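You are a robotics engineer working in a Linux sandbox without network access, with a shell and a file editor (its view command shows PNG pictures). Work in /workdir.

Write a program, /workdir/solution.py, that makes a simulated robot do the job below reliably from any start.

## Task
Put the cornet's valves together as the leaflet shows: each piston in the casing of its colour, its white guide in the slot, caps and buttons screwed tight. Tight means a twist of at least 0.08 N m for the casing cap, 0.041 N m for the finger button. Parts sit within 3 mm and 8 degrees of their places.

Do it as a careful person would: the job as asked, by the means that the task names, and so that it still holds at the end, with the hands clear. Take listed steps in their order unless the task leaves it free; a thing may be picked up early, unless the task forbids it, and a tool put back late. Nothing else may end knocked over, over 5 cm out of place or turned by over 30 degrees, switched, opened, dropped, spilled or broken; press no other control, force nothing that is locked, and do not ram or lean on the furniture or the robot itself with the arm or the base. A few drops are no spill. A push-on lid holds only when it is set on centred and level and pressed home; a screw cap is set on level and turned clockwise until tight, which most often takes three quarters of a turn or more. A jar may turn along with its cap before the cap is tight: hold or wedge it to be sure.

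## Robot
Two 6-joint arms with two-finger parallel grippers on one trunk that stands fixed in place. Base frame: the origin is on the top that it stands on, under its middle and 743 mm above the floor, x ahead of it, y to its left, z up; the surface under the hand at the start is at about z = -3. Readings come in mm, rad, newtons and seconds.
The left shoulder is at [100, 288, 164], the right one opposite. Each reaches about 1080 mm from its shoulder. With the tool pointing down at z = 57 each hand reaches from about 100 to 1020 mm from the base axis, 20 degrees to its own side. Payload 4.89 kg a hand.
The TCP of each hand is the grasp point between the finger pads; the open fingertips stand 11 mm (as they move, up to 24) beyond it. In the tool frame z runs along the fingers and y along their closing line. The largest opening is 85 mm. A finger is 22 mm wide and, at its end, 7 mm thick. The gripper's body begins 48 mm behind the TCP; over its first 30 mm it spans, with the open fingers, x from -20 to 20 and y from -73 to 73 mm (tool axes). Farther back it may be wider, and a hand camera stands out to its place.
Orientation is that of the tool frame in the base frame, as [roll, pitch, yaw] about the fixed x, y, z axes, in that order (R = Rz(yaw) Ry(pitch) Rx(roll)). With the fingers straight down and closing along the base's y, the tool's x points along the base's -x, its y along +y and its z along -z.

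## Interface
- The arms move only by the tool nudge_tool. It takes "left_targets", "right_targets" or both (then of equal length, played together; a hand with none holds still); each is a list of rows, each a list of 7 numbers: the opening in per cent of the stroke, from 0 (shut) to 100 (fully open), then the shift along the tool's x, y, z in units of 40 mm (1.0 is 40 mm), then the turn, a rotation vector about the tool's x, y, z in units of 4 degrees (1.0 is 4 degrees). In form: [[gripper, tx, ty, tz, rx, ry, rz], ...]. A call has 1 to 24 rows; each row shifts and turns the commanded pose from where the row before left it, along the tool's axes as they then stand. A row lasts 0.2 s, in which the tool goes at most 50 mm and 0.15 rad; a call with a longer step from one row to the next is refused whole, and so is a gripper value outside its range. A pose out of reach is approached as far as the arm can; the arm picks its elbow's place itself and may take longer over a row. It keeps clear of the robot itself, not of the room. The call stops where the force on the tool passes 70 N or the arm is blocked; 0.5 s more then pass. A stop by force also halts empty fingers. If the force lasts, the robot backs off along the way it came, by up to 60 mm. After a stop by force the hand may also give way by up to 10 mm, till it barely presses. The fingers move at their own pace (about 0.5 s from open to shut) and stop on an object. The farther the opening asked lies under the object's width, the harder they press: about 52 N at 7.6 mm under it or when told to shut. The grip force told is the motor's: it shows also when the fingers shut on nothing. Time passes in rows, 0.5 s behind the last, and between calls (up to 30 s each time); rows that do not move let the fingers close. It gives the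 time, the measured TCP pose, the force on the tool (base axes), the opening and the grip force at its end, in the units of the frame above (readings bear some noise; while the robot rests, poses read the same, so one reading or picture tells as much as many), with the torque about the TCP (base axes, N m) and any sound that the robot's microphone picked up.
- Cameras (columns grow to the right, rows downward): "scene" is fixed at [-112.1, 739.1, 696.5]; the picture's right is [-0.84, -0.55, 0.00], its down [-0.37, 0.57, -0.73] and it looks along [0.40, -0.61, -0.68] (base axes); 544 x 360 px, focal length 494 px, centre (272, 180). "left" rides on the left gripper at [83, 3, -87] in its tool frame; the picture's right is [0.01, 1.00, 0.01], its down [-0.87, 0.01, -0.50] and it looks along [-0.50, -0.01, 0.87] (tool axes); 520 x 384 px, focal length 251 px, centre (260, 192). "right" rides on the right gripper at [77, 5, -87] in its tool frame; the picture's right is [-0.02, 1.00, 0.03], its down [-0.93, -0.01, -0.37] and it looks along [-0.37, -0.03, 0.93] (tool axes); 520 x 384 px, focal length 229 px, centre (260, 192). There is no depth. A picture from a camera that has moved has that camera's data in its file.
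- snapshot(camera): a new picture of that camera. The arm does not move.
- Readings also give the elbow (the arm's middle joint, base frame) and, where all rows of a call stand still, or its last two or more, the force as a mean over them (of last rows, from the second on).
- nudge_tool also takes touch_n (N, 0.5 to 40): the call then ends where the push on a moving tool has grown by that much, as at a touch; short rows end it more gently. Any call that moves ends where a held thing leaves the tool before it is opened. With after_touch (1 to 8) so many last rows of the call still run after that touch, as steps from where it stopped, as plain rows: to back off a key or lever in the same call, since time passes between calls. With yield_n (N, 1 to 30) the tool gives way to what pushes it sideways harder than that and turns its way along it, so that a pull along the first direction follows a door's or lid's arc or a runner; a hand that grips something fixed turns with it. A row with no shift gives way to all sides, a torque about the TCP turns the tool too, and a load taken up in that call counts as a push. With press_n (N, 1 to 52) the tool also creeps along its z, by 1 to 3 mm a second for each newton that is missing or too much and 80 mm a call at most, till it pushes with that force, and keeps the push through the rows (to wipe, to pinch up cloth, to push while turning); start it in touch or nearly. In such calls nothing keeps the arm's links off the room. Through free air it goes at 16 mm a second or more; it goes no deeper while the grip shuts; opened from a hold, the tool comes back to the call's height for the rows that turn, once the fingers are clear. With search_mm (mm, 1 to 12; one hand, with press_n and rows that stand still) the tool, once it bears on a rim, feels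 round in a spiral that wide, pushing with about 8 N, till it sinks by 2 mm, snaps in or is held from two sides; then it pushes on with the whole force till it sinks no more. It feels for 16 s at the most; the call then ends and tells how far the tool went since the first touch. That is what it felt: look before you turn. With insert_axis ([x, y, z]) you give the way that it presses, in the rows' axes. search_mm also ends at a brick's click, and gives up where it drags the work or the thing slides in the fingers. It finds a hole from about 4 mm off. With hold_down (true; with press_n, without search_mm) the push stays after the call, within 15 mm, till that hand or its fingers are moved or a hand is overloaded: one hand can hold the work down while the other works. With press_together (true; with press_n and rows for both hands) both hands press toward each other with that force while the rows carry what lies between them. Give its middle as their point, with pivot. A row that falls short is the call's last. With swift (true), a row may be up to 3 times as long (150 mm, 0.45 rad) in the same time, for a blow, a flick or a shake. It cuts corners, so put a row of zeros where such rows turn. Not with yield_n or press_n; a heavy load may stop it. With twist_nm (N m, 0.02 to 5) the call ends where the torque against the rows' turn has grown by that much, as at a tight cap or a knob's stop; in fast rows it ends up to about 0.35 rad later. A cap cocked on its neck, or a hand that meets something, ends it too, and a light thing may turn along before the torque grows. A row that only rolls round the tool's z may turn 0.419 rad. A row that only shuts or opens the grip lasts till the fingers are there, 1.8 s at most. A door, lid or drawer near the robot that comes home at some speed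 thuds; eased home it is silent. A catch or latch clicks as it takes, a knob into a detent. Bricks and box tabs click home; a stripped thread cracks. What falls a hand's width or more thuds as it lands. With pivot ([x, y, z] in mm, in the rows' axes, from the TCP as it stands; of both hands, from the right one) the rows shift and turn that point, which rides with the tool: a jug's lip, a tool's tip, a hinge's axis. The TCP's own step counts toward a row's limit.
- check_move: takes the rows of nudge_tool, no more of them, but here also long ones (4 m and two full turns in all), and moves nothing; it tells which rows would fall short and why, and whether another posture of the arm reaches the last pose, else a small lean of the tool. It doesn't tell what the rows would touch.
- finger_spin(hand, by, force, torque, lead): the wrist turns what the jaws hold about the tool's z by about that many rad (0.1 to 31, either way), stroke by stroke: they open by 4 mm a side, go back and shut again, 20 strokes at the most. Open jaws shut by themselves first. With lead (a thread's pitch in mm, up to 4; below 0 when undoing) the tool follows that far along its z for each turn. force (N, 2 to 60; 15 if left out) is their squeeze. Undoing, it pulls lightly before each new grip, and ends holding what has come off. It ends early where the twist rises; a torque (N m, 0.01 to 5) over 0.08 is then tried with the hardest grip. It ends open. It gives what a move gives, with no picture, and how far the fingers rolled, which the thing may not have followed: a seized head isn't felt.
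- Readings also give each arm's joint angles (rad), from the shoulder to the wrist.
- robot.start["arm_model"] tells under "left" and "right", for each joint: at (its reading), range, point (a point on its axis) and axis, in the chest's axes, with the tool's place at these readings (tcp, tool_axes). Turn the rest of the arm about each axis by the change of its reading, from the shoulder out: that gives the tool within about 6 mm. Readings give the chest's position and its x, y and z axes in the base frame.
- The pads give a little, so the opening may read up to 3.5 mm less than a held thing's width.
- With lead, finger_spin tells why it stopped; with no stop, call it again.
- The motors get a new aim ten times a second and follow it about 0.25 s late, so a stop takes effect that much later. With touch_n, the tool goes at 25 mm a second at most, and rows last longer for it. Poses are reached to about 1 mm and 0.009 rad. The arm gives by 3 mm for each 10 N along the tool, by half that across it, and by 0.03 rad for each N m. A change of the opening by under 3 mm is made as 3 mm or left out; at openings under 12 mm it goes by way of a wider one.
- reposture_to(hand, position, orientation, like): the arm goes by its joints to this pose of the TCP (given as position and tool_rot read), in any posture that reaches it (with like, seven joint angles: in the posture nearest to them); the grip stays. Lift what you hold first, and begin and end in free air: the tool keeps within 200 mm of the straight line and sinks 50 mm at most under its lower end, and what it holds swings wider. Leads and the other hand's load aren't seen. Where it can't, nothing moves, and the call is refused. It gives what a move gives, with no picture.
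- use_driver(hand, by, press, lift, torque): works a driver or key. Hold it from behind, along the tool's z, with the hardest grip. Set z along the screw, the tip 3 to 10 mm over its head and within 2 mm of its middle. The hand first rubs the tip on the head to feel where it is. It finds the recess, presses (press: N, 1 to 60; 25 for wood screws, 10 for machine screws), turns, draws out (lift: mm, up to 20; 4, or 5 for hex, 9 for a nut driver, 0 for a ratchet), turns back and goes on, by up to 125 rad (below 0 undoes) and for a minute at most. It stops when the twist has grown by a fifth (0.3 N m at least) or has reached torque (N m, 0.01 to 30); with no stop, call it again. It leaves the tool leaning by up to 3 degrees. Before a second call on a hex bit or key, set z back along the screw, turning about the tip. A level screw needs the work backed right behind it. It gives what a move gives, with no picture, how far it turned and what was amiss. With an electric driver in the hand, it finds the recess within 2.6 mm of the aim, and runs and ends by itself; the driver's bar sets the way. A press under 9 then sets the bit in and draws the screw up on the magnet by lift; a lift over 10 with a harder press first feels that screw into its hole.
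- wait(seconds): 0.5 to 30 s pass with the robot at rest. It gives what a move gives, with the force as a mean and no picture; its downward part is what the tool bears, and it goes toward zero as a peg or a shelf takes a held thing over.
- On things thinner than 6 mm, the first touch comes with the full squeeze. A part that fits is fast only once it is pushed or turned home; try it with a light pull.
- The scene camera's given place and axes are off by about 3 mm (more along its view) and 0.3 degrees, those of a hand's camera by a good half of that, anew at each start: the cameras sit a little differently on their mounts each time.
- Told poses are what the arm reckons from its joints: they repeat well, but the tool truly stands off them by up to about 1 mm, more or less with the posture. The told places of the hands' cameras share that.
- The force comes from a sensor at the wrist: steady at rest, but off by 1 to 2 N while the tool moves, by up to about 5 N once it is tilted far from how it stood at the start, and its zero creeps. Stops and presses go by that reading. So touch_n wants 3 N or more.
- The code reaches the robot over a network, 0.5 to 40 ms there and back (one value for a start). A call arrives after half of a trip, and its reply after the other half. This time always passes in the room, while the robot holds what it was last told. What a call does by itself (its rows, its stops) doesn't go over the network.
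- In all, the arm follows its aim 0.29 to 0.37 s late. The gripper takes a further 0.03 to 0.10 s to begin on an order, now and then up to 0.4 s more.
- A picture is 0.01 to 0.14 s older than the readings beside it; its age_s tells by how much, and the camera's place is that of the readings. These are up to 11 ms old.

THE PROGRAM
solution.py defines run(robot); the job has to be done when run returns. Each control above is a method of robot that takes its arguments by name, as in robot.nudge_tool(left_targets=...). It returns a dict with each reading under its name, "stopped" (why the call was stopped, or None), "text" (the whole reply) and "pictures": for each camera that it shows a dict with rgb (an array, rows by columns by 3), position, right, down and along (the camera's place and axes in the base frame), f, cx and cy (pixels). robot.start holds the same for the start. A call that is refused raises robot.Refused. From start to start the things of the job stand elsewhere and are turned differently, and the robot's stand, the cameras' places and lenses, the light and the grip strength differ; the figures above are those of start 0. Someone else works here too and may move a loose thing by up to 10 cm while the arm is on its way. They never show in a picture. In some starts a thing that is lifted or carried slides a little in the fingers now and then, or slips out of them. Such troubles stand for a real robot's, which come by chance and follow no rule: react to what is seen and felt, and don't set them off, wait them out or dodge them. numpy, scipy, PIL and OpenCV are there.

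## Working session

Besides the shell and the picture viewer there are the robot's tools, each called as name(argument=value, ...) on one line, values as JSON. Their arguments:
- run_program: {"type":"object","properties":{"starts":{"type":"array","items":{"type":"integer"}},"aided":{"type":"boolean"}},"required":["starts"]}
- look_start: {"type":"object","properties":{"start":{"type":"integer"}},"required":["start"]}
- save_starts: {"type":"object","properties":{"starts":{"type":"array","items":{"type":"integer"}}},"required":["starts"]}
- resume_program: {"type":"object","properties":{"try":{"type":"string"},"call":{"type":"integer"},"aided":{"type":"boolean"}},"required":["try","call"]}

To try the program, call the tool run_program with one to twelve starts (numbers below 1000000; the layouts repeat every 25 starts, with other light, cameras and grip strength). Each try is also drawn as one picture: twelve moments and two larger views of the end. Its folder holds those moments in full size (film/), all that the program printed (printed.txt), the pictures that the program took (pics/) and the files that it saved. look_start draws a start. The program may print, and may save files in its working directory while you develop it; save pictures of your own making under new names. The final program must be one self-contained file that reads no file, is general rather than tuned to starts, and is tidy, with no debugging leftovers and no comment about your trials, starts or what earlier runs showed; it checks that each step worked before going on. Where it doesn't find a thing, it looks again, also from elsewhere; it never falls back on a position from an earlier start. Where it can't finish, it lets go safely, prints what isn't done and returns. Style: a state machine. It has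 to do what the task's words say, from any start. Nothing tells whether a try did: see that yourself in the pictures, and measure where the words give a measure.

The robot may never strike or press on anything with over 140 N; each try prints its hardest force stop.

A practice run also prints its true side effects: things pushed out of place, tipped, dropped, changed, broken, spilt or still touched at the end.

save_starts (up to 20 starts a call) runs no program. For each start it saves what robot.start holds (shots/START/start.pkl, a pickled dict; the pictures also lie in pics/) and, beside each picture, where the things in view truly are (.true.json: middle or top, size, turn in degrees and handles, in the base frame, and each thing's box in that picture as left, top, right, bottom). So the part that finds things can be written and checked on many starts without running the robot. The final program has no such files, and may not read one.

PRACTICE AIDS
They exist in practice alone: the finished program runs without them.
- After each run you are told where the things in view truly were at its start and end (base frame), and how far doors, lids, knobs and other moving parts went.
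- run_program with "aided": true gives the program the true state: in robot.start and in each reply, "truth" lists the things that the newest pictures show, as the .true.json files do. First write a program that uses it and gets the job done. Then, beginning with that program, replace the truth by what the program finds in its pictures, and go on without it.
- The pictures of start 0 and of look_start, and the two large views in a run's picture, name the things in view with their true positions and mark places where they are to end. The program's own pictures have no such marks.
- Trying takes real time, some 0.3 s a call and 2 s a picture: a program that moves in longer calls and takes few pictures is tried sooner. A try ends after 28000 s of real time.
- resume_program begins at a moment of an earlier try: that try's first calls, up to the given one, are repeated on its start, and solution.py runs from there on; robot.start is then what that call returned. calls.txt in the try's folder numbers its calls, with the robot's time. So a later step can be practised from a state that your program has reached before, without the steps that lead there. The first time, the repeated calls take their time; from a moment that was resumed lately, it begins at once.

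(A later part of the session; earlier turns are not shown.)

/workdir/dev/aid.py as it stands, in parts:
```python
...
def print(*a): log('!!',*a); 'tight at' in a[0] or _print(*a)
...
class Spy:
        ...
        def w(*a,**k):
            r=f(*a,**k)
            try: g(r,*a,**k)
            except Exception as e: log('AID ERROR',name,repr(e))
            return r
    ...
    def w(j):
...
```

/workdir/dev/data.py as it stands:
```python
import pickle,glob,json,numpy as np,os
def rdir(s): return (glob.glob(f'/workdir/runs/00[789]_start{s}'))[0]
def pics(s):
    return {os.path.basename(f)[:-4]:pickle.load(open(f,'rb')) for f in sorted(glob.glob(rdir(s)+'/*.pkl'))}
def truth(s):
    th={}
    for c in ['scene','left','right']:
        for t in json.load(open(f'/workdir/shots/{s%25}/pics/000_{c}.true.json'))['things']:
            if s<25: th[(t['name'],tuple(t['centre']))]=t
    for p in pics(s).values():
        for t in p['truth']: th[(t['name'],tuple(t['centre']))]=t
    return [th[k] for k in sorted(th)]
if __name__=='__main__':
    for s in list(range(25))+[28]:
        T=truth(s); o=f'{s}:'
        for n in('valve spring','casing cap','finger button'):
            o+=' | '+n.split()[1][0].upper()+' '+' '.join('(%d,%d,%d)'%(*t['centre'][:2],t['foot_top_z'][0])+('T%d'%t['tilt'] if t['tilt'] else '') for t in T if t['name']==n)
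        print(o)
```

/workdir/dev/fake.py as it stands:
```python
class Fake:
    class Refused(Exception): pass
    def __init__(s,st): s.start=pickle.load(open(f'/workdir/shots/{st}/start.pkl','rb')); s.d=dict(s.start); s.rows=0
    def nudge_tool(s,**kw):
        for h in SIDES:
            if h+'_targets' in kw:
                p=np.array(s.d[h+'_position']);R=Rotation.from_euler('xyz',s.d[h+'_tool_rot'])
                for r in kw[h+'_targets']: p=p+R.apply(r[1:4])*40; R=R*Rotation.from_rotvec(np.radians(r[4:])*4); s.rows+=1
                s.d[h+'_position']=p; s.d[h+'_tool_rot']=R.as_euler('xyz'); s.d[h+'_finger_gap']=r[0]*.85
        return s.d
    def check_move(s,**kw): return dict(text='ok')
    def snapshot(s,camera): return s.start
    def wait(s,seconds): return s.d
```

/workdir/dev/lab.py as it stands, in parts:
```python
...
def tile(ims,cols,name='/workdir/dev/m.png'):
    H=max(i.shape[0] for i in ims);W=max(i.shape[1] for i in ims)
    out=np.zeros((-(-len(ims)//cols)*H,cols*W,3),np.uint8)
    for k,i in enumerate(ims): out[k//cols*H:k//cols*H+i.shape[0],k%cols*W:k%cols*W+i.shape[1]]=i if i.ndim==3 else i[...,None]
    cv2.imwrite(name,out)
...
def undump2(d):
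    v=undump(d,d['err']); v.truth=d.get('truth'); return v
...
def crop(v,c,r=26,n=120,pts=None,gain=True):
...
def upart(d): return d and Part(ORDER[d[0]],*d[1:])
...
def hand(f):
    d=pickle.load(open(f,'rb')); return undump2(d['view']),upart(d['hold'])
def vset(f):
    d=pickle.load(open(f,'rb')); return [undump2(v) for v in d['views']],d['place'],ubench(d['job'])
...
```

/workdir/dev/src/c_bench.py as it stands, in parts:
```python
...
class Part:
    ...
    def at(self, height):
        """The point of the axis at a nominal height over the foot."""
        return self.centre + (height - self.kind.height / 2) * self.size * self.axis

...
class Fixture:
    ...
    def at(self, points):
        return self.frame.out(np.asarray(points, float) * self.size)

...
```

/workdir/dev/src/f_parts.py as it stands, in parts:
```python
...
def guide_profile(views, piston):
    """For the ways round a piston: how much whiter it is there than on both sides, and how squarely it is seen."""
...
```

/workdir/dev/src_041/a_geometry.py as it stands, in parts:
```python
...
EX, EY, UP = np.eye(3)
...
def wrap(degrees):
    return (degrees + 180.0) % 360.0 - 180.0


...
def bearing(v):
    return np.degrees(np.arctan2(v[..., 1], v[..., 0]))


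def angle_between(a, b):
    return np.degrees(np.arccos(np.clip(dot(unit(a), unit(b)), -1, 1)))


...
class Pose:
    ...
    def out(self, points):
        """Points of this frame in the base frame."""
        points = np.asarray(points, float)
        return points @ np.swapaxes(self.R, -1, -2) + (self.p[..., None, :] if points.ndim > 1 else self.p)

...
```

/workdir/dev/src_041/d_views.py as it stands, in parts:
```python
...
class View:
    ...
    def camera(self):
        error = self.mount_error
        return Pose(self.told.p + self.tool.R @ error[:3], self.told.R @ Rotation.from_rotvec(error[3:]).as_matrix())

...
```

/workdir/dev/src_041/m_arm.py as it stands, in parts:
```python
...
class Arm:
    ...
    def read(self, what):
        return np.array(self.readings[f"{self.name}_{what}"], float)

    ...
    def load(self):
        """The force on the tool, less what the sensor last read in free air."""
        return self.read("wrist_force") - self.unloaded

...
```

```bash
cd /workdir; awk '$1>=130' runs/043_start65/log.txt | grep -v "EXAMINE\|RECOVER\|RELEASE\|CHECK" | cut -c1-170 | head -120
```

```text
131   rims [238.9 -43.1 114. ] 4.50 0.923 0.48
131 [(27.0, 'red'), (-27.0, 'blue'), (0.0, 'green')] level -9.27 
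   cap[ 387.7 -173.2   -5.6] T1 s75; cap[438.7 -74.2  -5. ] T0 s62; cap[ 144.6 -120.4   -5.6] T1 s58; button[ 172.2 -285.7   -3.8] T0 s53; button[ 352.7 -271.     5. ] T0
131 CHOOSE spring red spring[105.5 -29.5   6.5] T2 s40
148   views right 4 [105.5 -29.5   6.5] | true valve spring [ 0.5 -0.5  0.5] T0 Y-120.0
148   rec spring[105.9 -30.3   6.4] T2 s45 | true valve spring [0.1 0.3 0.6] T0 Y-120.0
148 PICK right t225 cpu34 mem374
153   close True 13.60 13.68 44.5 [0.  0.1 0. ]
154 CARRY right t244 cpu34 mem374
156 INSERT right t246 cpu34 mem374
158   sinks True to -18.40 at -20.4 [0. 0.] 0.00 [0.2 0.3 0.3]
159 heard: thud
160   close False 9.10 13.68 0.0 [ 0.1  0.8 -0.2]
161 CHOOSE spring blue spring[403.3 339.2   7.7] T5 s39
181   views left 4 [403.3 339.2   7.7] | true valve spring [ 0.7  0.8 -0.7] T0 Y118.0
181   rec spring[403.6 339.7   7.3] T0 s41 | true valve spring [ 0.4  0.3 -0.3] T0 Y118.0
181 PICK left t292 cpu40 mem374
186   close True 13.60 13.68 38.0 [-0.3 -0.1  0.8]
187 CARRY left t311 cpu40 mem374
189 INSERT left t315 cpu40 mem374
191   sinks True to -18.40 at -20.3 [0. 0.] 0.00 [-0.1 -0.5  0.1]
193   close False 8.80 13.68 0.1 [-0.2 -0.2  0.7]
194 CHOOSE spring green spring[361.1  33.8   6.8] T1 s29
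212   views left 4 [361.1  33.8   6.8] | true valve spring [-0.1 -0.8  0.2] T0 Y-90.0
212   rec spring[361.2  33.6   7.3] T0 s38 | true valve spring [-0.2 -0.6 -0.3] T0 Y-90.0
212 PICK left t352 cpu46 mem374
217   close True 13.30 13.68 39.4 [ 0.1 -0.5  0.7]
218 CARRY left t370 cpu46 mem374
220 INSERT left t372 cpu46 mem374
222   sinks True to -18.40 at -20.8 [0. 0.] 0.00 [0.1 0.3 0.4]
224   close False 8.40 13.68 0.0 [-0.1 -0.9  0.7]
225 CHOOSE piston red piston[201.3 262.2  44.2] T0 s999
244   views left 4 [201.3 262.2  58.2] | true red piston [ -0.3  -2.2 -13.2] T0 Y-50.0
244   piston piston[201.1 260.8  44.5] T0 s26 red g-142 | true red piston [-0.1 -0.8  0.5] T0 Y-50.0
244 PICK left t416 cpu51 mem374
250   close True 3.80 4.29 72.7 [ 0.2 -0.5  0.9]
251 CARRY left t439 cpu51 mem374
255   hand piston[ 0.3  0.  42.9] T180 s26 red g7 -> [0. 0. 0.] 0.00 miss [ 0.1  0.2 -0.4] | true red piston [-0.3 -0.7 -0. ] T0 Y-84.0
255 INSERT left t443 cpu52 mem465
260     press -10.00 20.00 -> -15.3 0.00 [ 0.6 -0.4  5.7]
260   sinks True to -10.00 at -15.3 [0. 0.] 0.00 [ 0.6 -0.4  5.7]
261     slide -20.4 0.00 [ 0.7 -0.2  6. ] [ 0.1 -0.   0. ]
262     slide -51.9 0.00 [0.  0.4 5.5] [0.1 0.  0. ]
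263     press -66.50 15.50 -> -65.7 0.00 [ 0.9  1.5 14.4]
269    proud -0.85 True [0.1 0.4 1.8] 0.00
270 CHOOSE piston blue piston[252.4 266.6  44.2] T0 s999
277 !! Setback: the left arm was stopped on its way: the arm fell short.
277 CHOOSE piston blue piston[252.4 266.6  44.2] T0 s999
283 !! Setback: the left arm was stopped on its way: the arm fell short.
283 CHOOSE piston blue piston[252.4 266.6  44.2] T0 s999
300   views left 4 [252.4 266.6  58.2] | true green piston [ -1.4  -1.6 -13.2] T0 Y-135.0
321   piston piston[251.9 264.8  44.5] T0 s30 | true green piston [-0.9  0.2  0.5] T0 Y-135.0
321 PICK left t547 cpu58 mem465
327   close True 3.80 4.29 72.3 [ 0.4 -0.6  0.8]
328 CARRY left t576 cpu68 mem465
328 SET_DOWN left t576 cpu68 mem465
332   hand piston[-0.6 -0.  42.5] T179 s30 -> [0. 0. 0.] 0.00 miss [ 0.4  0.2 -0.3] | true green piston [-0.8  1.  -0.5] T1 Y-166.0
335 CHOOSE piston blue piston[303.5 270.9  44.2] T0 s999
353   views left 4 [303.5 270.9  58.2] | true blue piston [ -1.5  -1.9 -13.2] T0 Y-65.0
353   piston piston[302.6 269.8  45.1] T0 s39 blue g-154 | true blue piston [-0.6 -0.8 -0.1] T0 Y-65.0
353 PICK left t616 cpu73 mem465
359   close True 3.80 4.29 71.7 [ 0.6 -1.   1.1]
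360 CARRY left t639 cpu73 mem465
364   hand piston[-0.3 -0.  42.7] T180 s39 blue g-26 -> [-1.1  0.   3.2] -1.98 miss [0.2 0.  0.2] | true blue piston [-1.3  0.4  3. ] T0 Y-89.0
364 !! Setback: the piston has slid in the fingers.
364 CARRY left t644 cpu73 mem467
368   hand piston[-1.4  0.  45.9] T178 s39 blue g-26 -> [0. 0. 0.] 0.00 miss [-0.2  0.  -0. ] | true blue piston [-1.   0.2  2.3] T2 Y-89.0
368 INSERT left t647 cpu73 mem467
374   sinks False to -10.00 at -0.0* [0. 0.] 0.00 [-0.8  0.3  0. ]
377   sinks False to -10.00 at 0.1* [-1.1  0.4] 0.00 [-0.4 -0.2  0.3]
380   sinks False to -10.00 at 0.2* [-0.9 -0.7] 0.00 [-0.6  0.2  0.1]
383   sinks False to -10.00 at -0.0* [ 0.2 -1.2] 0.00 [-0.7  0.   0.2]
386     press -10.00 20.00 -> -12.3 0.00 [ 2.8 -1.1 11.9]
386   sinks True to -10.00 at -12.3 [ 1.1 -0.4] 0.00 [ 2.8 -1.1 11.9]
387     slide -17.7 0.00 [-0.9 -1.1 13.1] [ 2.1 -0.9  0. ]
388     slide -48.2 0.00 [-4.7  1.2 13.9] [ 1.2 -0.6  0. ]
389     press -66.50 23.90 -> -57.4* 0.00 [-0.3  0.1  1.6]
390     slide -23.5 3.00 [-2.9  1.4 -6.9] [ 0.6 -0.3  0. ]
391     slide -48.4 6.00 [-4.7  5.4 13.6] [-0.3  0.7  0. ]
392     press -66.50 23.60 -> -66.1* 6.00 [-1.4  0.4 -5. ]
398    proud 0.75 True [ 0.6 -0.7  1. ] 0.00
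399 CHOOSE piston green piston[400.   80.   34.6] T0 s30
417   views left 4 [400.   80.   48.5] | true green piston [ 60.   51.  -51.5] T90 Y159.0
417 CHOOSE piston green piston[459.7 131.8  -1.7] T90 s16
417 SEARCH left t728 cpu88 mem467
436   views left 4 [515.   76.    0.7] | true green piston [-55.   55.   -3.7] T90 Y159.0
436 CHOOSE piston green piston[460.1 132.7  -0.9] T89 s34
453   views left 4 [464.8 145.8  -0.8] | true green piston [ -4.8 -14.8  -2.2] T90 Y159.0
453 PICK left t815 cpu109 mem467
458 STOP stopped in row 3 (left hand): the held thing left the tool; the commanded pose is now the measured one
458   close False 0.00 4.25 61.7 [-1.7 -0.6  2.6]
460 !! Setback: the piston is not where it was seen.
461 CHOOSE piston green piston[459.8 131.7  -2.4] T90 s9
461 SEARCH left t842 cpu114 mem467
480   views left 4 [500.  130.    0.7] | true green piston [-23.    0.   -1.7] T90 Y1.0
480 CHOOSE piston green piston[459.8 131.7  -2.4] T90 s9
480 SEARCH left t874 cpu132 mem467
497   views left 4 [509.   16.    0.7] | true casing cap [-70.  -90.   -5.7] T0 Y-117.0
497 CHOOSE piston green piston[459.8 131.7  -2.4] T90 s9
497 SEARCH left t915 cpu150 mem467
497   views right 0 [ -40.  -515.     0.7] | true finger button [212.  229.   -3.7] T0 Y-9.0
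497 CHOOSE piston green piston[459.8 131.7  -2.4] T90 s9
497 SEARCH left t915 cpu150 mem467
518   views right 4 [  53.  -431.     0.7] | true finger button [119.  145.   -3.7] T0 Y-9.0
518 CHOOSE piston green piston[459.8 131.7  -2.4] T90 s9
538   views left 4 [464.6 144.7  -2.4] | true green piston [ 12.4 -14.7   1.4] T90 Y1.0
538 CHOOSE piston green piston[476.6 130.1  -1.7] T88 s7
538 SEARCH left t1014 cpu186 mem467
557   views left 4 [ 38.  442.    0.7] | true red piston [ 198.  -461.    94.3] T0 Y-86.0
557 CHOOSE piston green piston[476.6 130.1  -1.7] T88 s7
575   views left 4 [476.4 143.9  -1.4] | true green piston [  0.6 -13.9   0.4] T90 Y1.0
575 PICK left t1108 cpu209 mem467
575 !! Setback: no hand gets at the piston.
575 CHOOSE piston green piston[476.3 130.3  -1.7] T90 s9
592   views left 4 [476.  144.1  -1.7] | true green piston [  1.  -14.1   0.7] T90 Y1.0
592 PICK left t1142 cpu221 mem467
592 !! Setback: no hand gets at the piston.
592 CHOOSE piston green piston[476.9 130.2  -2.2] T90 s9
608   views left 4 [476.6 144.1  -2.2] | true green piston [  0.4 -14.1   1.2] T90 Y1.0
608 PICK left t1174 cpu233 mem467
```

```bash
cd /workdir; awk '$1>=230' runs/043_start67/log.txt | grep -v "EXAMINE\|RECOVER\|RELEASE\|CHECK" | cut -c1-150 | head -120
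```

```text
   cap[ 383.5 -310.1   13.5] T2 s61; cap[148.  -78.5   6.1] T4 s58; cap[  76.6 -233.7    5.7] T2 s55; button[124.8 -98.9   7.5] T3 s43; button[ 391.7 
230   sinks True to -18.40 at -20.0 [0. 0.] 0.00 [-0.1  0.   0.1]
232   close False 10.80 15.70 0.1 [ 0.2 -0.1  0.3]
233 CHOOSE piston red piston[194.5 277.   60.7] T0 s999
252   views left 4 [194.5 277.   76.8] | true red piston [ -0.5   0.  -14.8] T0 Y-48.0
276   views right 4 [194.5 277.   76.8] | true red piston [ -0.5   0.  -14.8] T0 Y-48.0
276   piston piston[194.6 277.4  61.9] T0 s20 red g-142 | true red piston [-0.6 -0.4  0.1] T0 Y-48.0
276 PICK left t463 cpu59 mem379
281 DISAGREE left hand would fall short: row 20 (row 20: the arm would meet the robot's body; short by 21.0 mm and 0.0 rad; no clear posture reaches t
282 DISAGREE left hand would fall short: row 21 (row 21: the arm would meet the robot's body; short by 24.0 mm and 0.0 rad; no clear posture reaches t
283 DISAGREE left hand would fall short: row 20 (row 20: the arm would meet the robot's body; short by 23.0 mm and 0.0 rad; no clear posture reaches t
284 DISAGREE left hand would fall short: row 20 (row 20: the arm would meet the robot's body; short by 23.0 mm and 0.0 rad; no clear posture reaches t
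285 DISAGREE left hand would fall short: row 19 (row 19: the arm would meet the robot's body; short by 23.0 mm and 0.0 rad; no clear posture reaches t
290   close True 4.70 4.93 72.4 [-0.3  0.   1. ]
291 CARRY left t498 cpu59 mem379
293 STOP stopped in row 7 (left hand): the held thing left the tool; the commanded pose is now the measured one
293 heard: thud
293 !! Setback: the left arm was stopped on its way: stopped in row 7 (left hand): the held thing left the tool; the commanded pose is now the measure
293 CHOOSE piston red piston[194.6 277.4  61.9] T0 s9 red g-142
293 SEARCH left t500 cpu59 mem379
312   views left 4 [269.   88.   23.5] | true finger button [-73.  -31.   -3.5] T0 Y146.0
312 CHOOSE piston red piston[194.6 277.4  61.9] T0 s9 red g-142
312 SEARCH left t530 cpu73 mem412
328   views left 4 [ 83.  385.   10.8] | true blue piston [ 170.  -101.    51.2] T0 Y-63.0
328 CHOOSE piston red piston[253.  283.8  60.7] T0 s999
345   views left 4 [253.  283.8  76.8] | true blue piston [ -0.    0.2 -14.8] T0 Y-63.0
345   piston piston[253.4 284.3  61.5] T0 s30 blue g-152 | true blue piston [-0.4 -0.3  0.5] T0 Y-63.0
345 PICK left t606 cpu94 mem412
351   close True 4.70 4.93 72.6 [0.  0.1 1.3]
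352 CARRY left t630 cpu94 mem412
356   hand piston[ 0.2 -0.  45.4] T180 s30 blue g-28 -> [0. 0. 0.] 0.00 miss [0.6 0.3 0.2] | true blue piston [-0.9  0.   1.3] T0 Y-90.0
356 INSERT left t635 cpu94 mem480
362     press -10.00 20.00 -> -15.7 0.00 [1.2 1.1 6.3]
362   sinks True to -10.00 at -15.7 [0. 0.] 0.00 [1.2 1.1 6.3]
363     slide -20.9 0.00 [ 0.6 -0.2  6.4] [ 0.1 -0.   0. ]
364     slide -51.9 0.00 [1.4 1.4 6.7] [0.4 0.2 0. ]
365     press -66.50 16.70 -> -57.0* 0.00 [0.2 0.  2.1]
366     slide -23.2 3.00 [ 0.4 -1.7 -5.1] [ 0.5 -0.1  0. ]
367     slide -49.5 6.00 [-0.6 -1.6  6.4] [ 0.4 -0.4  0. ]
368     press -66.50 16.40 -> -65.2 6.00 [-1.6 -0.4 13.8]
374    proud -0.72 True [-0.4 -0.4  1.9] 0.00
375 CHOOSE piston red piston[311.6 290.7  60.7] T0 s999
394   views left 4 [311.6 290.7  76.8] | true green piston [ -0.6   0.3 -14.8] T0 Y-130.0
399   piston piston[311.4 290.5  62.8] T0 s24 green g136 | true green piston [-0.4  0.5 -0.8] T0 Y-130.0
399 PICK left t725 cpu100 mem480
405   close True 4.70 4.93 72.4 [0.1 0.4 0.9]
406 CARRY left t742 cpu101 mem480
410   hand piston[-0.3  0.  45.3] T179 s24 green g44 -> [0. 0. 0.] 0.00 miss [0.1 0.6 0.2] | true green piston [-0.7  0.2 -0.5] T0 Y-80.0
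410 INSERT left t747 cpu101 mem480
416     press -10.00 20.00 -> -14.3 0.00 [-1.2 -0.5  9.7]
416   sinks True to -10.00 at -14.3 [0. 0.] 0.00 [-1.2 -0.5  9.7]
417     slide -19.6 0.00 [-1.9  1.1 10.1] [-0.4  0.2  0. ]
418     slide -50.3 0.00 [-0.1  1.   9.8] [-0.4  0.4  0. ]
419     press -66.50 19.80 -> -66.2* 0.00 [-0.4 -0.4  2. ]
425    proud -0.42 True [0.7 0.  0.4] 0.00
426 CHOOSE piston red piston[-13.2 194.6   8.2] T90 s35
445   views left 4 [-19.9 209.1   8.1] | true red piston [  8.9 -14.1  -0.1] T90 Y-154.0
445 PICK left t813 cpu105 mem480
453   close True 4.70 4.88 72.5 [0.7 1.  1.7]
454 CARRY right t847 cpu113 mem480
454 SET_DOWN right t847 cpu113 mem480
458   hand piston[-33.    0.   34.5] T109 s50 -> [0. 0. 0.] 0.00 miss [0.8 0.9 1.1] | true red piston [ 0.9  0.  -1.6] T89 Y176.0
461 CHOOSE piston red piston[400.  -80.    9.6] T89 s50
479   views right 4 [400.  -64.1   9.6] | true red piston [  1.  -13.9  -0.6] T90 Y-180.0
479 PICK right t890 cpu119 mem480
485   close True 4.70 4.88 72.7 [-1.9  3.2  5.6]
486 CARRY right t921 cpu130 mem480
486 SET_DOWN right t921 cpu130 mem480
491   hand piston[10.2  0.  49. ] T150 s76 -> [0. 0. 0.] 0.00 miss [ 0.1 -0.6  0.3] | true red piston [-1.2 -0.5 -0.8] T0 Y-115.0
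492 STOP stopped in row 5 (right hand): the held thing left the tool; the commanded pose is now the measured one
492 !! Setback: the piston has left the fingers.
493 CHOOSE piston red piston[194.6 277.4  61.9] T0 s9 red g-142
493 SEARCH right t932 cpu131 mem480
511   views right 4 [470.  -14.   10.8] | true red piston [-105.  -119.    -2.8] T90 Y2.0
511 CHOOSE piston red piston[ 365.6 -132.8    9.8] T89 s38
529   views right 4 [ 366.1 -148.7    9.9] | true red piston [-1.1 15.7 -1.9] T90 Y2.0
529 PICK right t994 cpu146 mem480
538 !! Setback: the piston is not where it was seen.
539 STOP stopped in row 3 (right hand): the held thing left the tool; the commanded pose is now the measured one
539 CHOOSE piston red piston[194.6 277.4  61.9] T0 s9 red g-142
539 SEARCH right t1037 cpu158 mem480
560   views right 4 [ 320.  -134.    23.5] | true red piston [ 44.    5.  -15.5] T90 Y1.0
560 CHOOSE piston red piston[ 365.2 -129.8    9.1] T90 s74
577   views right 4 [ 365.3 -145.7    9.1] | true red piston [-1.3 16.7 -1.1] T90 Y1.0
577 PICK right t1119 cpu181 mem480
583 !! Setback: the piston is not where it was seen.
584 CHOOSE piston red piston[194.6 277.4  61.9] T0 s9 red g-142
584 SEARCH right t1148 cpu193 mem480
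602   views right 4 [ 278.  -152.    23.5] | true red piston [ 88.   23.  -14.5] T90 Y0.0
602 CHOOSE piston red piston[ 367.1 -128.4   10.4] T90 s41
620   views right 4 [ 366.9 -144.3   10.1] | true red piston [-0.9 15.3 -1.1] T90 Y0.0
620 PICK right t1216 cpu213 mem480
629 !! Setback: the piston is not where it was seen.
630 STOP stopped in row 3 (right hand): the held thing left the tool; the commanded pose is now the measured one
630 CHOOSE piston red piston[194.6 277.4  61.9] T0 s9 red g-142
630 SEARCH right t1258 cpu224 mem480
648   views right 4 [524.  -68.   10.8] | true red piston [-159.   -61.    -2.8] T90 Y-1.0
648 CHOOSE piston red piston[ 365.9 -129.3    8.8] T90 s18
666   views right 4 [ 365.5 -145.2    8.8] | true red piston [-0.5 16.2 -0.8] T90 Y-1.0
666 PICK right t1310 cpu231 mem480
676 !! Setback: the piston is not where it was seen.
677 CHOOSE piston red piston[194.6 277.4  61.9] T0 s9 red g-142
677 SEARCH left t1361 cpu245 mem480
699   views right 4 [ 320.  -134.    23.5] | true red piston [ 45.    8.  -15.5] T90 Y-1.0
699 CHOOSE piston red piston[ 365.8 -126.1    9.4] T90 s65
717   views right 4 [ 365.5 -142.     9.4] | true red piston [-0.5 16.  -1.4] T90 Y-1.0
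717 PICK right t1444 cpu265 mem480
725 !! Setback: the piston is not where it was seen.
726 CHOOSE piston red piston[194.6 277.4  61.9] T0 s9 red g-142
732 DISAGREE left hand would fall short: row 14, 15, 16, 17, 18, 19, 20, 21, 22, 23, 24 (row 14: the arm would meet the robot's body; short by 0.0 mm 
746   views left 4 [194.6 277.4  78. ] | true finger button [   1.4 -220.4  -58. ] T0 Y146.0
746 CHOOSE piston red piston[400.3 -77.7   9.3] T90 s9
766   views right 4 [400.4 -61.8   9.3] | true red piston [-38.4 -63.2  -1.3] T90 Y0.0
766 CHOOSE piston red piston[ 362.7 -124.9    9.9] T90 s66
784   views right 4 [ 362.5 -140.8    9.9] | true red piston [-0.5 15.8 -1.9] T90 Y0.0
784 PICK right t1607 cpu314 mem480
784 !! Setback: no hand gets at the piston.
784 CHOOSE piston red piston[ 363.  -125.7    9. ] T90 s9
802   views right 4 [ 362.7 -141.7    9. ] | true red piston [-0.7 16.7 -1. ] T90 Y0.0
802 PICK right t1656 cpu336 mem480
```

```bash
cd /workdir; awk '($1>=483 && $1<=493)||($1>=533&&$1<=539)||($1>=580&&$1<=584)||($1>=626&&$1<=630)||($1>=674&&$1<=677)||($1>=723&&$1<=726)' runs/043_start67/raw.txt | cut -c1-200; sed -n '492p;538,539p' runs/043_start67/calls.txt | cut -c1-400; ls runs/043_start67/film | head -20
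```

```text
483 {'right_targets': 1} [400.6, -30.4, 69.2] [-3.137, -1.051, -1.578] [-2.2, 3.4, 6.0] [0.52, -0.08, 0.3] 13.0 None
484 {'right_targets': 16, 'touch_n': 4.0} [400.8, -30.1, 24.8] [3.136, -1.051, -1.571] [-2.1, 3.4, 5.2] [0.43, -0.1, 0.29] 13.0 None
485 {'right_targets': 3} [400.8, -30.1, 24.8] [3.136, -1.051, -1.571] [-1.9, 3.2, 5.6] [0.46, -0.1, 0.28] 4.7 None
486 {'right_targets': 8} [400.5, -30.3, 69.8] [3.138, -1.049, -1.571] [-1.9, 3.1, 4.6] [0.51, -0.11, 0.24] 4.7 None
488 {'right_targets': 24} [410.9, -59.0, 146.0] [-2.864, 0.564, 1.621] [-2.1, 1.9, 2.5] [0.05, -0.35, 0.27] 4.7 None
489 {'right_targets': 4} [408.1, -67.2, 143.7] [3.141, 0.515, 1.049] [-1.9, 1.6, 2.1] [-0.01, -0.33, 0.22] 4.7 None
492 {'right_targets': 23, 'touch_n': 3.0} [408.1, -67.2, 135.7] [-3.141, 0.518, 1.051] [-1.9, 2.0, 2.7] [-0.07, -0.31, 0.23] 0.0 stopped in row 5 (right hand): the held thing left the tool;
493 {'right_targets': 3} [407.7, -67.5, 156.3] [-3.141, 0.517, 1.051] [-1.9, 1.8, 2.5] [-0.07, -0.32, 0.22] 0.0 None
533 {'right_targets': 24} [367.8, -82.8, 73.7] [-2.183, -0.267, -2.957] [-1.9, 3.4, 5.2] [0.37, -0.09, 0.26] 13.3 None
534 {'right_targets': 24} [366.1, -104.0, 45.3] [-2.573, -0.995, -2.211] [-2.2, 3.4, 5.8] [0.53, -0.09, 0.3] 13.3 None
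535 {'right_targets': 9} [365.3, -112.1, 35.6] [3.124, -1.131, -1.529] [-2.3, 3.6, 5.3] [0.47, -0.05, 0.34] 13.3 None
536 {'right_targets': 10, 'touch_n': 15.0} [365.7, -125.0, 34.2] [3.129, -1.142, -1.53] [-1.4, 0.8, 14.5] [0.35, -0.08, 0.32] 11.5 stopped in row 8 (right hand): the force on the tool changed
537 {'right_targets': 3} [365.9, -124.5, 33.9] [3.125, -1.145, -1.529] [-2.2, 0.3, 20.0] [0.29, -0.06, 0.31] 11.9 None
538 {'right_targets': 1} [365.1, -112.5, 34.1] [3.136, -1.126, -1.545] [-1.7, 0.1, 14.5] [0.39, -0.05, 0.26] 11.9 None
539 {'right_targets': 16} [365.0, -111.8, 51.0] [3.138, -1.119, -1.546] [-2.1, 3.6, 5.6] [0.51, -0.05, 0.29] 14.0 stopped in row 3 (right hand): the held thing left the tool;
580 {'right_targets': 7} [388.6, -151.3, 53.4] [-2.908, -0.002, 1.583] [-1.5, 0.3, 0.6] [-0.03, -0.22, 0.04] 13.3 None
581 {'right_targets': 10, 'touch_n': 15.0} [372.1, -152.3, 36.9] [-2.908, -0.009, 1.583] [-3.1, 0.2, 6.0] [0.02, -0.12, 0.06] 13.3 stopped in row 10 (right hand): the force on the tool change
582 {'right_targets': 3} [372.4, -152.1, 36.7] [-2.896, 0.002, 1.585] [-3.3, 0.1, 6.2] [-0.03, -0.16, 0.08] 13.3 None
583 {'right_targets': 2} [389.4, -152.8, 50.3] [-2.899, 0.001, 1.583] [-2.0, 0.2, 0.5] [-0.01, -0.31, 0.04] 13.0 None
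584 {'right_targets': 15} [389.1, -152.2, 155.5] [-2.901, 0.001, 1.583] [-1.3, 0.2, 0.4] [-0.01, -0.21, 0.05] 13.0 None
626 {'right_targets': 10} [366.8, -128.9, 35.2] [-3.142, -1.044, -1.574] [-1.7, 3.6, 5.6] [0.43, -0.09, 0.27] 13.7 None
627 {'right_targets': 10, 'touch_n': 15.0} [368.3, -143.0, 35.7] [-3.136, -1.051, -1.579] [-2.0, 1.1, 11.8] [0.31, -0.11, 0.29] 11.9 stopped in row 8 (right hand): the force on the tool changed
628 {'right_targets': 3} [368.3, -142.7, 35.7] [-3.136, -1.051, -1.579] [-2.0, 2.3, 11.7] [0.28, -0.1, 0.29] 11.9 None
629 {'right_targets': 1} [366.4, -128.6, 35.2] [-3.138, -1.047, -1.581] [-2.2, -0.4, 16.2] [0.17, -0.08, 0.26] 11.9 None
630 {'right_targets': 17} [366.7, -128.3, 51.3] [3.141, -1.035, -1.581] [-1.7, 3.5, 4.5] [0.36, -0.12, 0.26] 14.0 stopped in row 3 (right hand): the held thing left the tool;
674 {'left_targets': 10, 'touch_n': 15.0} [368.3, -150.0, 38.8] [3.007, -0.733, -1.511] [0.5, -0.4, 6.9] [0.14, -0.01, -0.05] 11.5 stopped in row 10 (left hand): the force on the tool changed
675 {'left_targets': 3} [368.3, -150.0, 38.8] [3.007, -0.733, -1.513] [0.5, -0.6, 6.7] [0.13, -0.02, -0.04] 11.5 None
676 {'left_targets': 2} [369.8, -127.0, 40.9] [3.007, -0.733, -1.512] [0.2, -1.4, 1.7] [0.23, -0.04, -0.04] 14.0 None
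677 {'left_targets': 16} [370.8, -127.0, 152.8] [3.007, -0.731, -1.511] [0.3, -0.8, 1.1] [0.12, -0.02, -0.06] 14.0 None
723 {'left_targets': 10, 'touch_n': 15.0} [369.9, -143.7, 40.9] [-3.02, 0.332, 1.588] [-2.6, -1.3, 10.9] [0.11, 0.07, 0.01] 11.2 stopped in row 10 (left hand): the force on the tool changed
724 {'left_targets': 3} [369.1, -142.8, 40.9] [-3.019, 0.335, 1.588] [-1.6, -2.9, 10.5] [0.07, 0.1, 0.0] 11.2 None
725 {'left_targets': 2} [373.6, -127.9, 53.7] [-3.02, 0.323, 1.58] [-0.3, -1.0, 0.6] [0.1, -0.08, -0.03] 14.0 None
726 {'left_targets': 15} [373.8, -127.2, 159.0] [-3.02, 0.323, 1.58] [0.1, -0.3, 0.9] [0.02, -0.02, -0.04] 14.0 None
492 931.0 s nudge_tool
538 1035.8 s nudge_tool
539 1036.8 s nudge_tool
00_0s.png
01_57s.png
02_107s.png
03_201s.png
04_321s.png
05_456s.png
06_722s.png
07_956s.png
08_1198s.png
09_1495s.png
10_1764s.png
11_2120s.png
```

View /workdir/runs/043_start67/film.png

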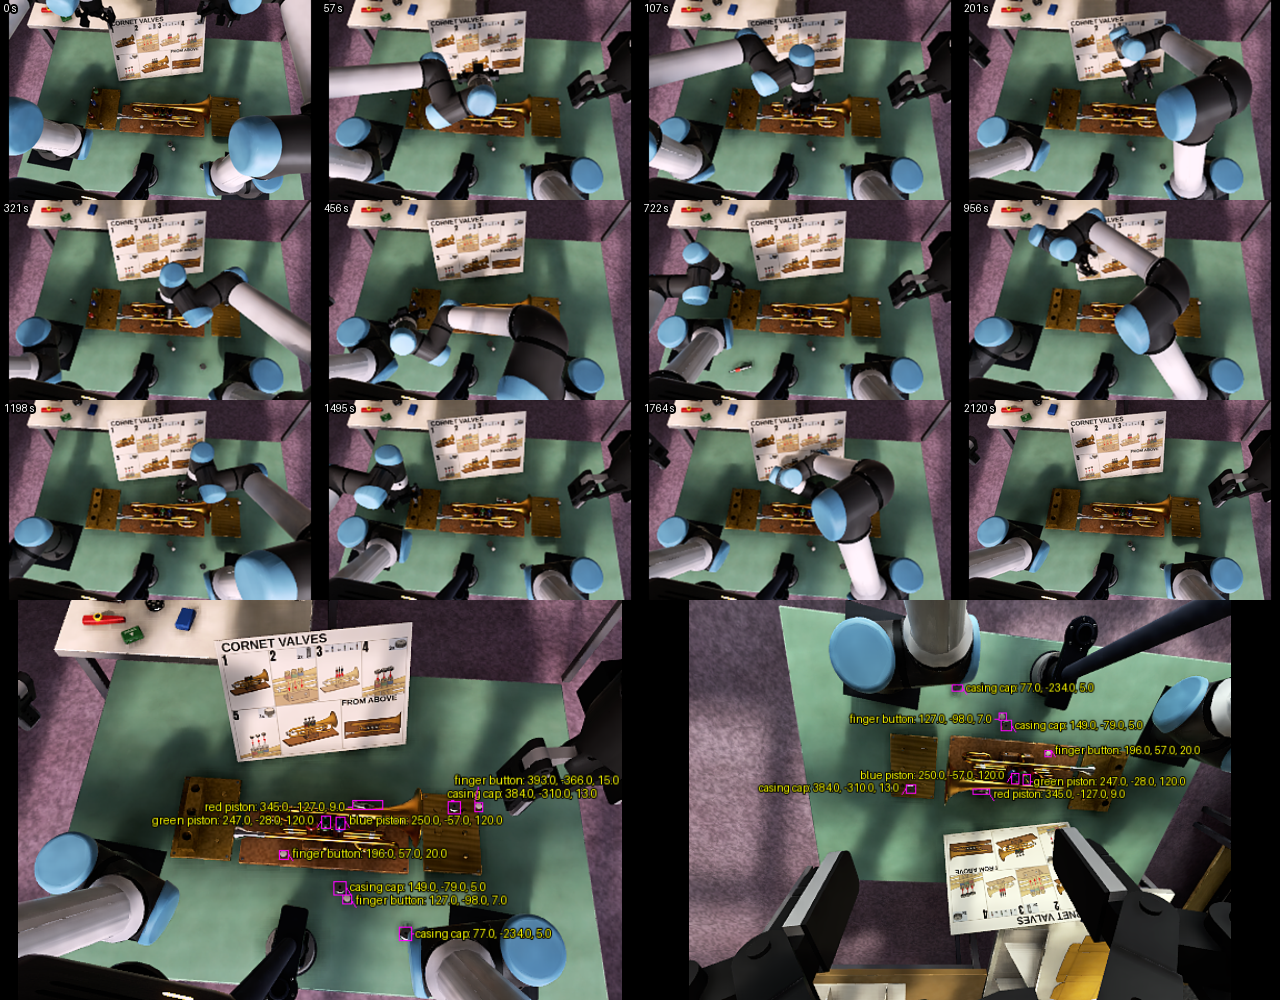

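```bash
cd /workdir; awk '($1>=273 && $1<=283)||($1>=326&&$1<=335)||($1>=455&&$1<=460)' runs/043_start65/raw.txt | cut -c1-200; cat > dev/t.py <<'E'
exec(open('dev/lab.py').read())
d='runs/043_start65/'
for f in ['views0353','views0417']:
    V,place,b=vset(d+f+'.pkl'); print(f,[[(t['centre'],t['tilt']) for t in v.truth if t['name']=='green piston'] for v in V])
for f in ['hand0364','hand0368']: v,h=hand(d+f+'.pkl'); print([(t['centre'],t['tilt']) for t in v.truth if t['name']=='green piston'])
print(b.leaflet.out([0,-148.5,0]),b.leaflet.R)
D=pickle.load(open(d+'guide0321.pkl','rb')); V=[undump2(v) for v in D['views']]; p=upart(D['part']); w,c,f=guide_profile(V,p); i=np.argmin(abs(wrap(bearing(w)-135))); print(bearing(w[c.argmax()]),c.max(),f[c.argmax()],c[i],f[i]); print([int(bearing(v.camera.p-p.centre)) for v in V],[int(90-angle_between(v.camera.p-p.at(62),UP)) for v in V])
ims=[crop(v,p.at(60),30,200) for v in V]
V,place,b=vset(d+'views0453.pkl'); ims+=[crop(v,place,70,200) for v in V[:3]]
V,place,b=vset(d+'views0592.pkl'); ims+=[crop(v,place,70,200) for v in V[:3]]
tile(ims,5)
E
OMP_NUM_THREADS=1 python3 dev/t.py
```

```text
273 {'left_targets': 3} [299.3, 267.1, 114.0] [3.133, -0.328, -3.135] [0.0, 0.6, 1.0] [-0.03, -0.04, 0.04] 85.0 None
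277 {'left_targets': 12} [229.7, 260.5, 65.6] [3.127, 0.675, -2.365] [-1.8, 0.0, 2.5] [-0.21, -0.04, -0.15] 85.0 None
279 {'left_targets': 12} [300.7, 275.0, 76.6] [-3.138, -0.351, 3.138] [0.2, 0.6, 1.2] [-0.01, -0.06, 0.06] 85.0 None
283 {'left_targets': 12} [250.4, 269.3, 81.8] [3.136, 0.698, -2.362] [-2.5, 0.3, 2.6] [-0.26, -0.08, -0.22] 85.0 None
326 {'left_targets': 3, 'touch_n': 3.5} [251.5, 265.7, 87.1] [3.141, -0.003, 3.14] [0.5, -0.5, 1.0] [0.09, 0.06, -0.01] 13.6 None
327 {'left_targets': 3} [251.5, 265.7, 87.1] [3.141, -0.003, 3.14] [0.4, -0.6, 0.8] [0.09, 0.04, -0.01] 3.8 None
328 {'left_targets': 14} [251.3, 265.0, 166.1] [3.141, -0.002, 3.14] [0.1, -0.8, -0.1] [0.13, 0.02, -0.03] 3.8 None
330 {'left_targets': 9} [399.9, 80.1, 122.5] [-3.14, 0.005, 2.622] [0.2, -0.8, 0.3] [0.13, 0.03, -0.01] 3.8 None
333 {'left_targets': 23, 'touch_n': 3.0} [400.0, 80.6, 76.9] [-3.14, -0.004, 2.621] [0.1, -0.5, 0.5] [0.09, 0.01, -0.01] 3.8 None
334 {'left_targets': 3} [400.0, 80.6, 76.8] [-3.14, -0.004, 2.621] [0.4, -0.2, 0.7] [0.04, 0.05, 0.0] 17.8 None
335 {'left_targets': 8} [399.9, 79.8, 122.1] [3.136, -0.002, 2.614] [0.1, -0.6, 0.7] [0.1, 0.01, -0.04] 17.8 None
456 {'left_targets': 24} [444.3, 141.6, 45.7] [-2.756, 0.384, -1.775] [-1.4, -0.6, 1.6] [-0.05, -0.05, -0.04] 12.9 None
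457 {'left_targets': 10, 'touch_n': 15.0} [456.5, 148.5, 25.0] [-2.747, 0.382, -1.771] [-3.2, -1.4, 9.1] [-0.07, -0.15, -0.05] 13.6 None
458 {'left_targets': 3} [456.6, 149.1, 27.6] [-2.742, 0.384, -1.772] [-1.7, -0.6, 2.6] [-0.08, -0.04, -0.08] 0.0 stopped in row 3 (left hand): the held thing left the tool; 
459 {'left_targets': 3} [456.6, 149.2, 27.8] [-2.74, 0.384, -1.771] [-1.5, -0.7, 1.9] [-0.04, -0.05, -0.08] 12.9 None
460 {'left_targets': 2} [443.2, 142.3, 45.8] [-2.749, 0.387, -1.765] [-1.2, -0.6, 1.9] [-0.05, -0.02, -0.04] 12.9 None
views0353 [[([400.0, 81.0, 34.0], 0)], [([400.0, 81.0, 34.0], 0)], [([400.0, 81.0, 34.0], 0)], [([400.0, 81.0, 34.0], 0)]]
views0417 [[([460.0, 131.0, -3.0], 90)], [([460.0, 131.0, -3.0], 90)], [([460.0, 131.0, -3.0], 90)], [([460.0, 131.0, -3.0], 90)]]
[([400.0, 81.0, 34.0], 0)]
[([400.0, 81.0, 34.0], 0)]
[483.36 -32.26  -5.54] [[-0.04  0.5   0.86]
 [ 1.    0.02  0.03]
 [ 0.    0.87 -0.5 ]]
-10.801445976136835 0.16120344224297095 0.5765467090381728 0.0 0.05953472127581831
[106, -137, -46, 43, -47, -32, -46, -31] [87, 29, 29, 28, 29, 29, 29, 29]
```

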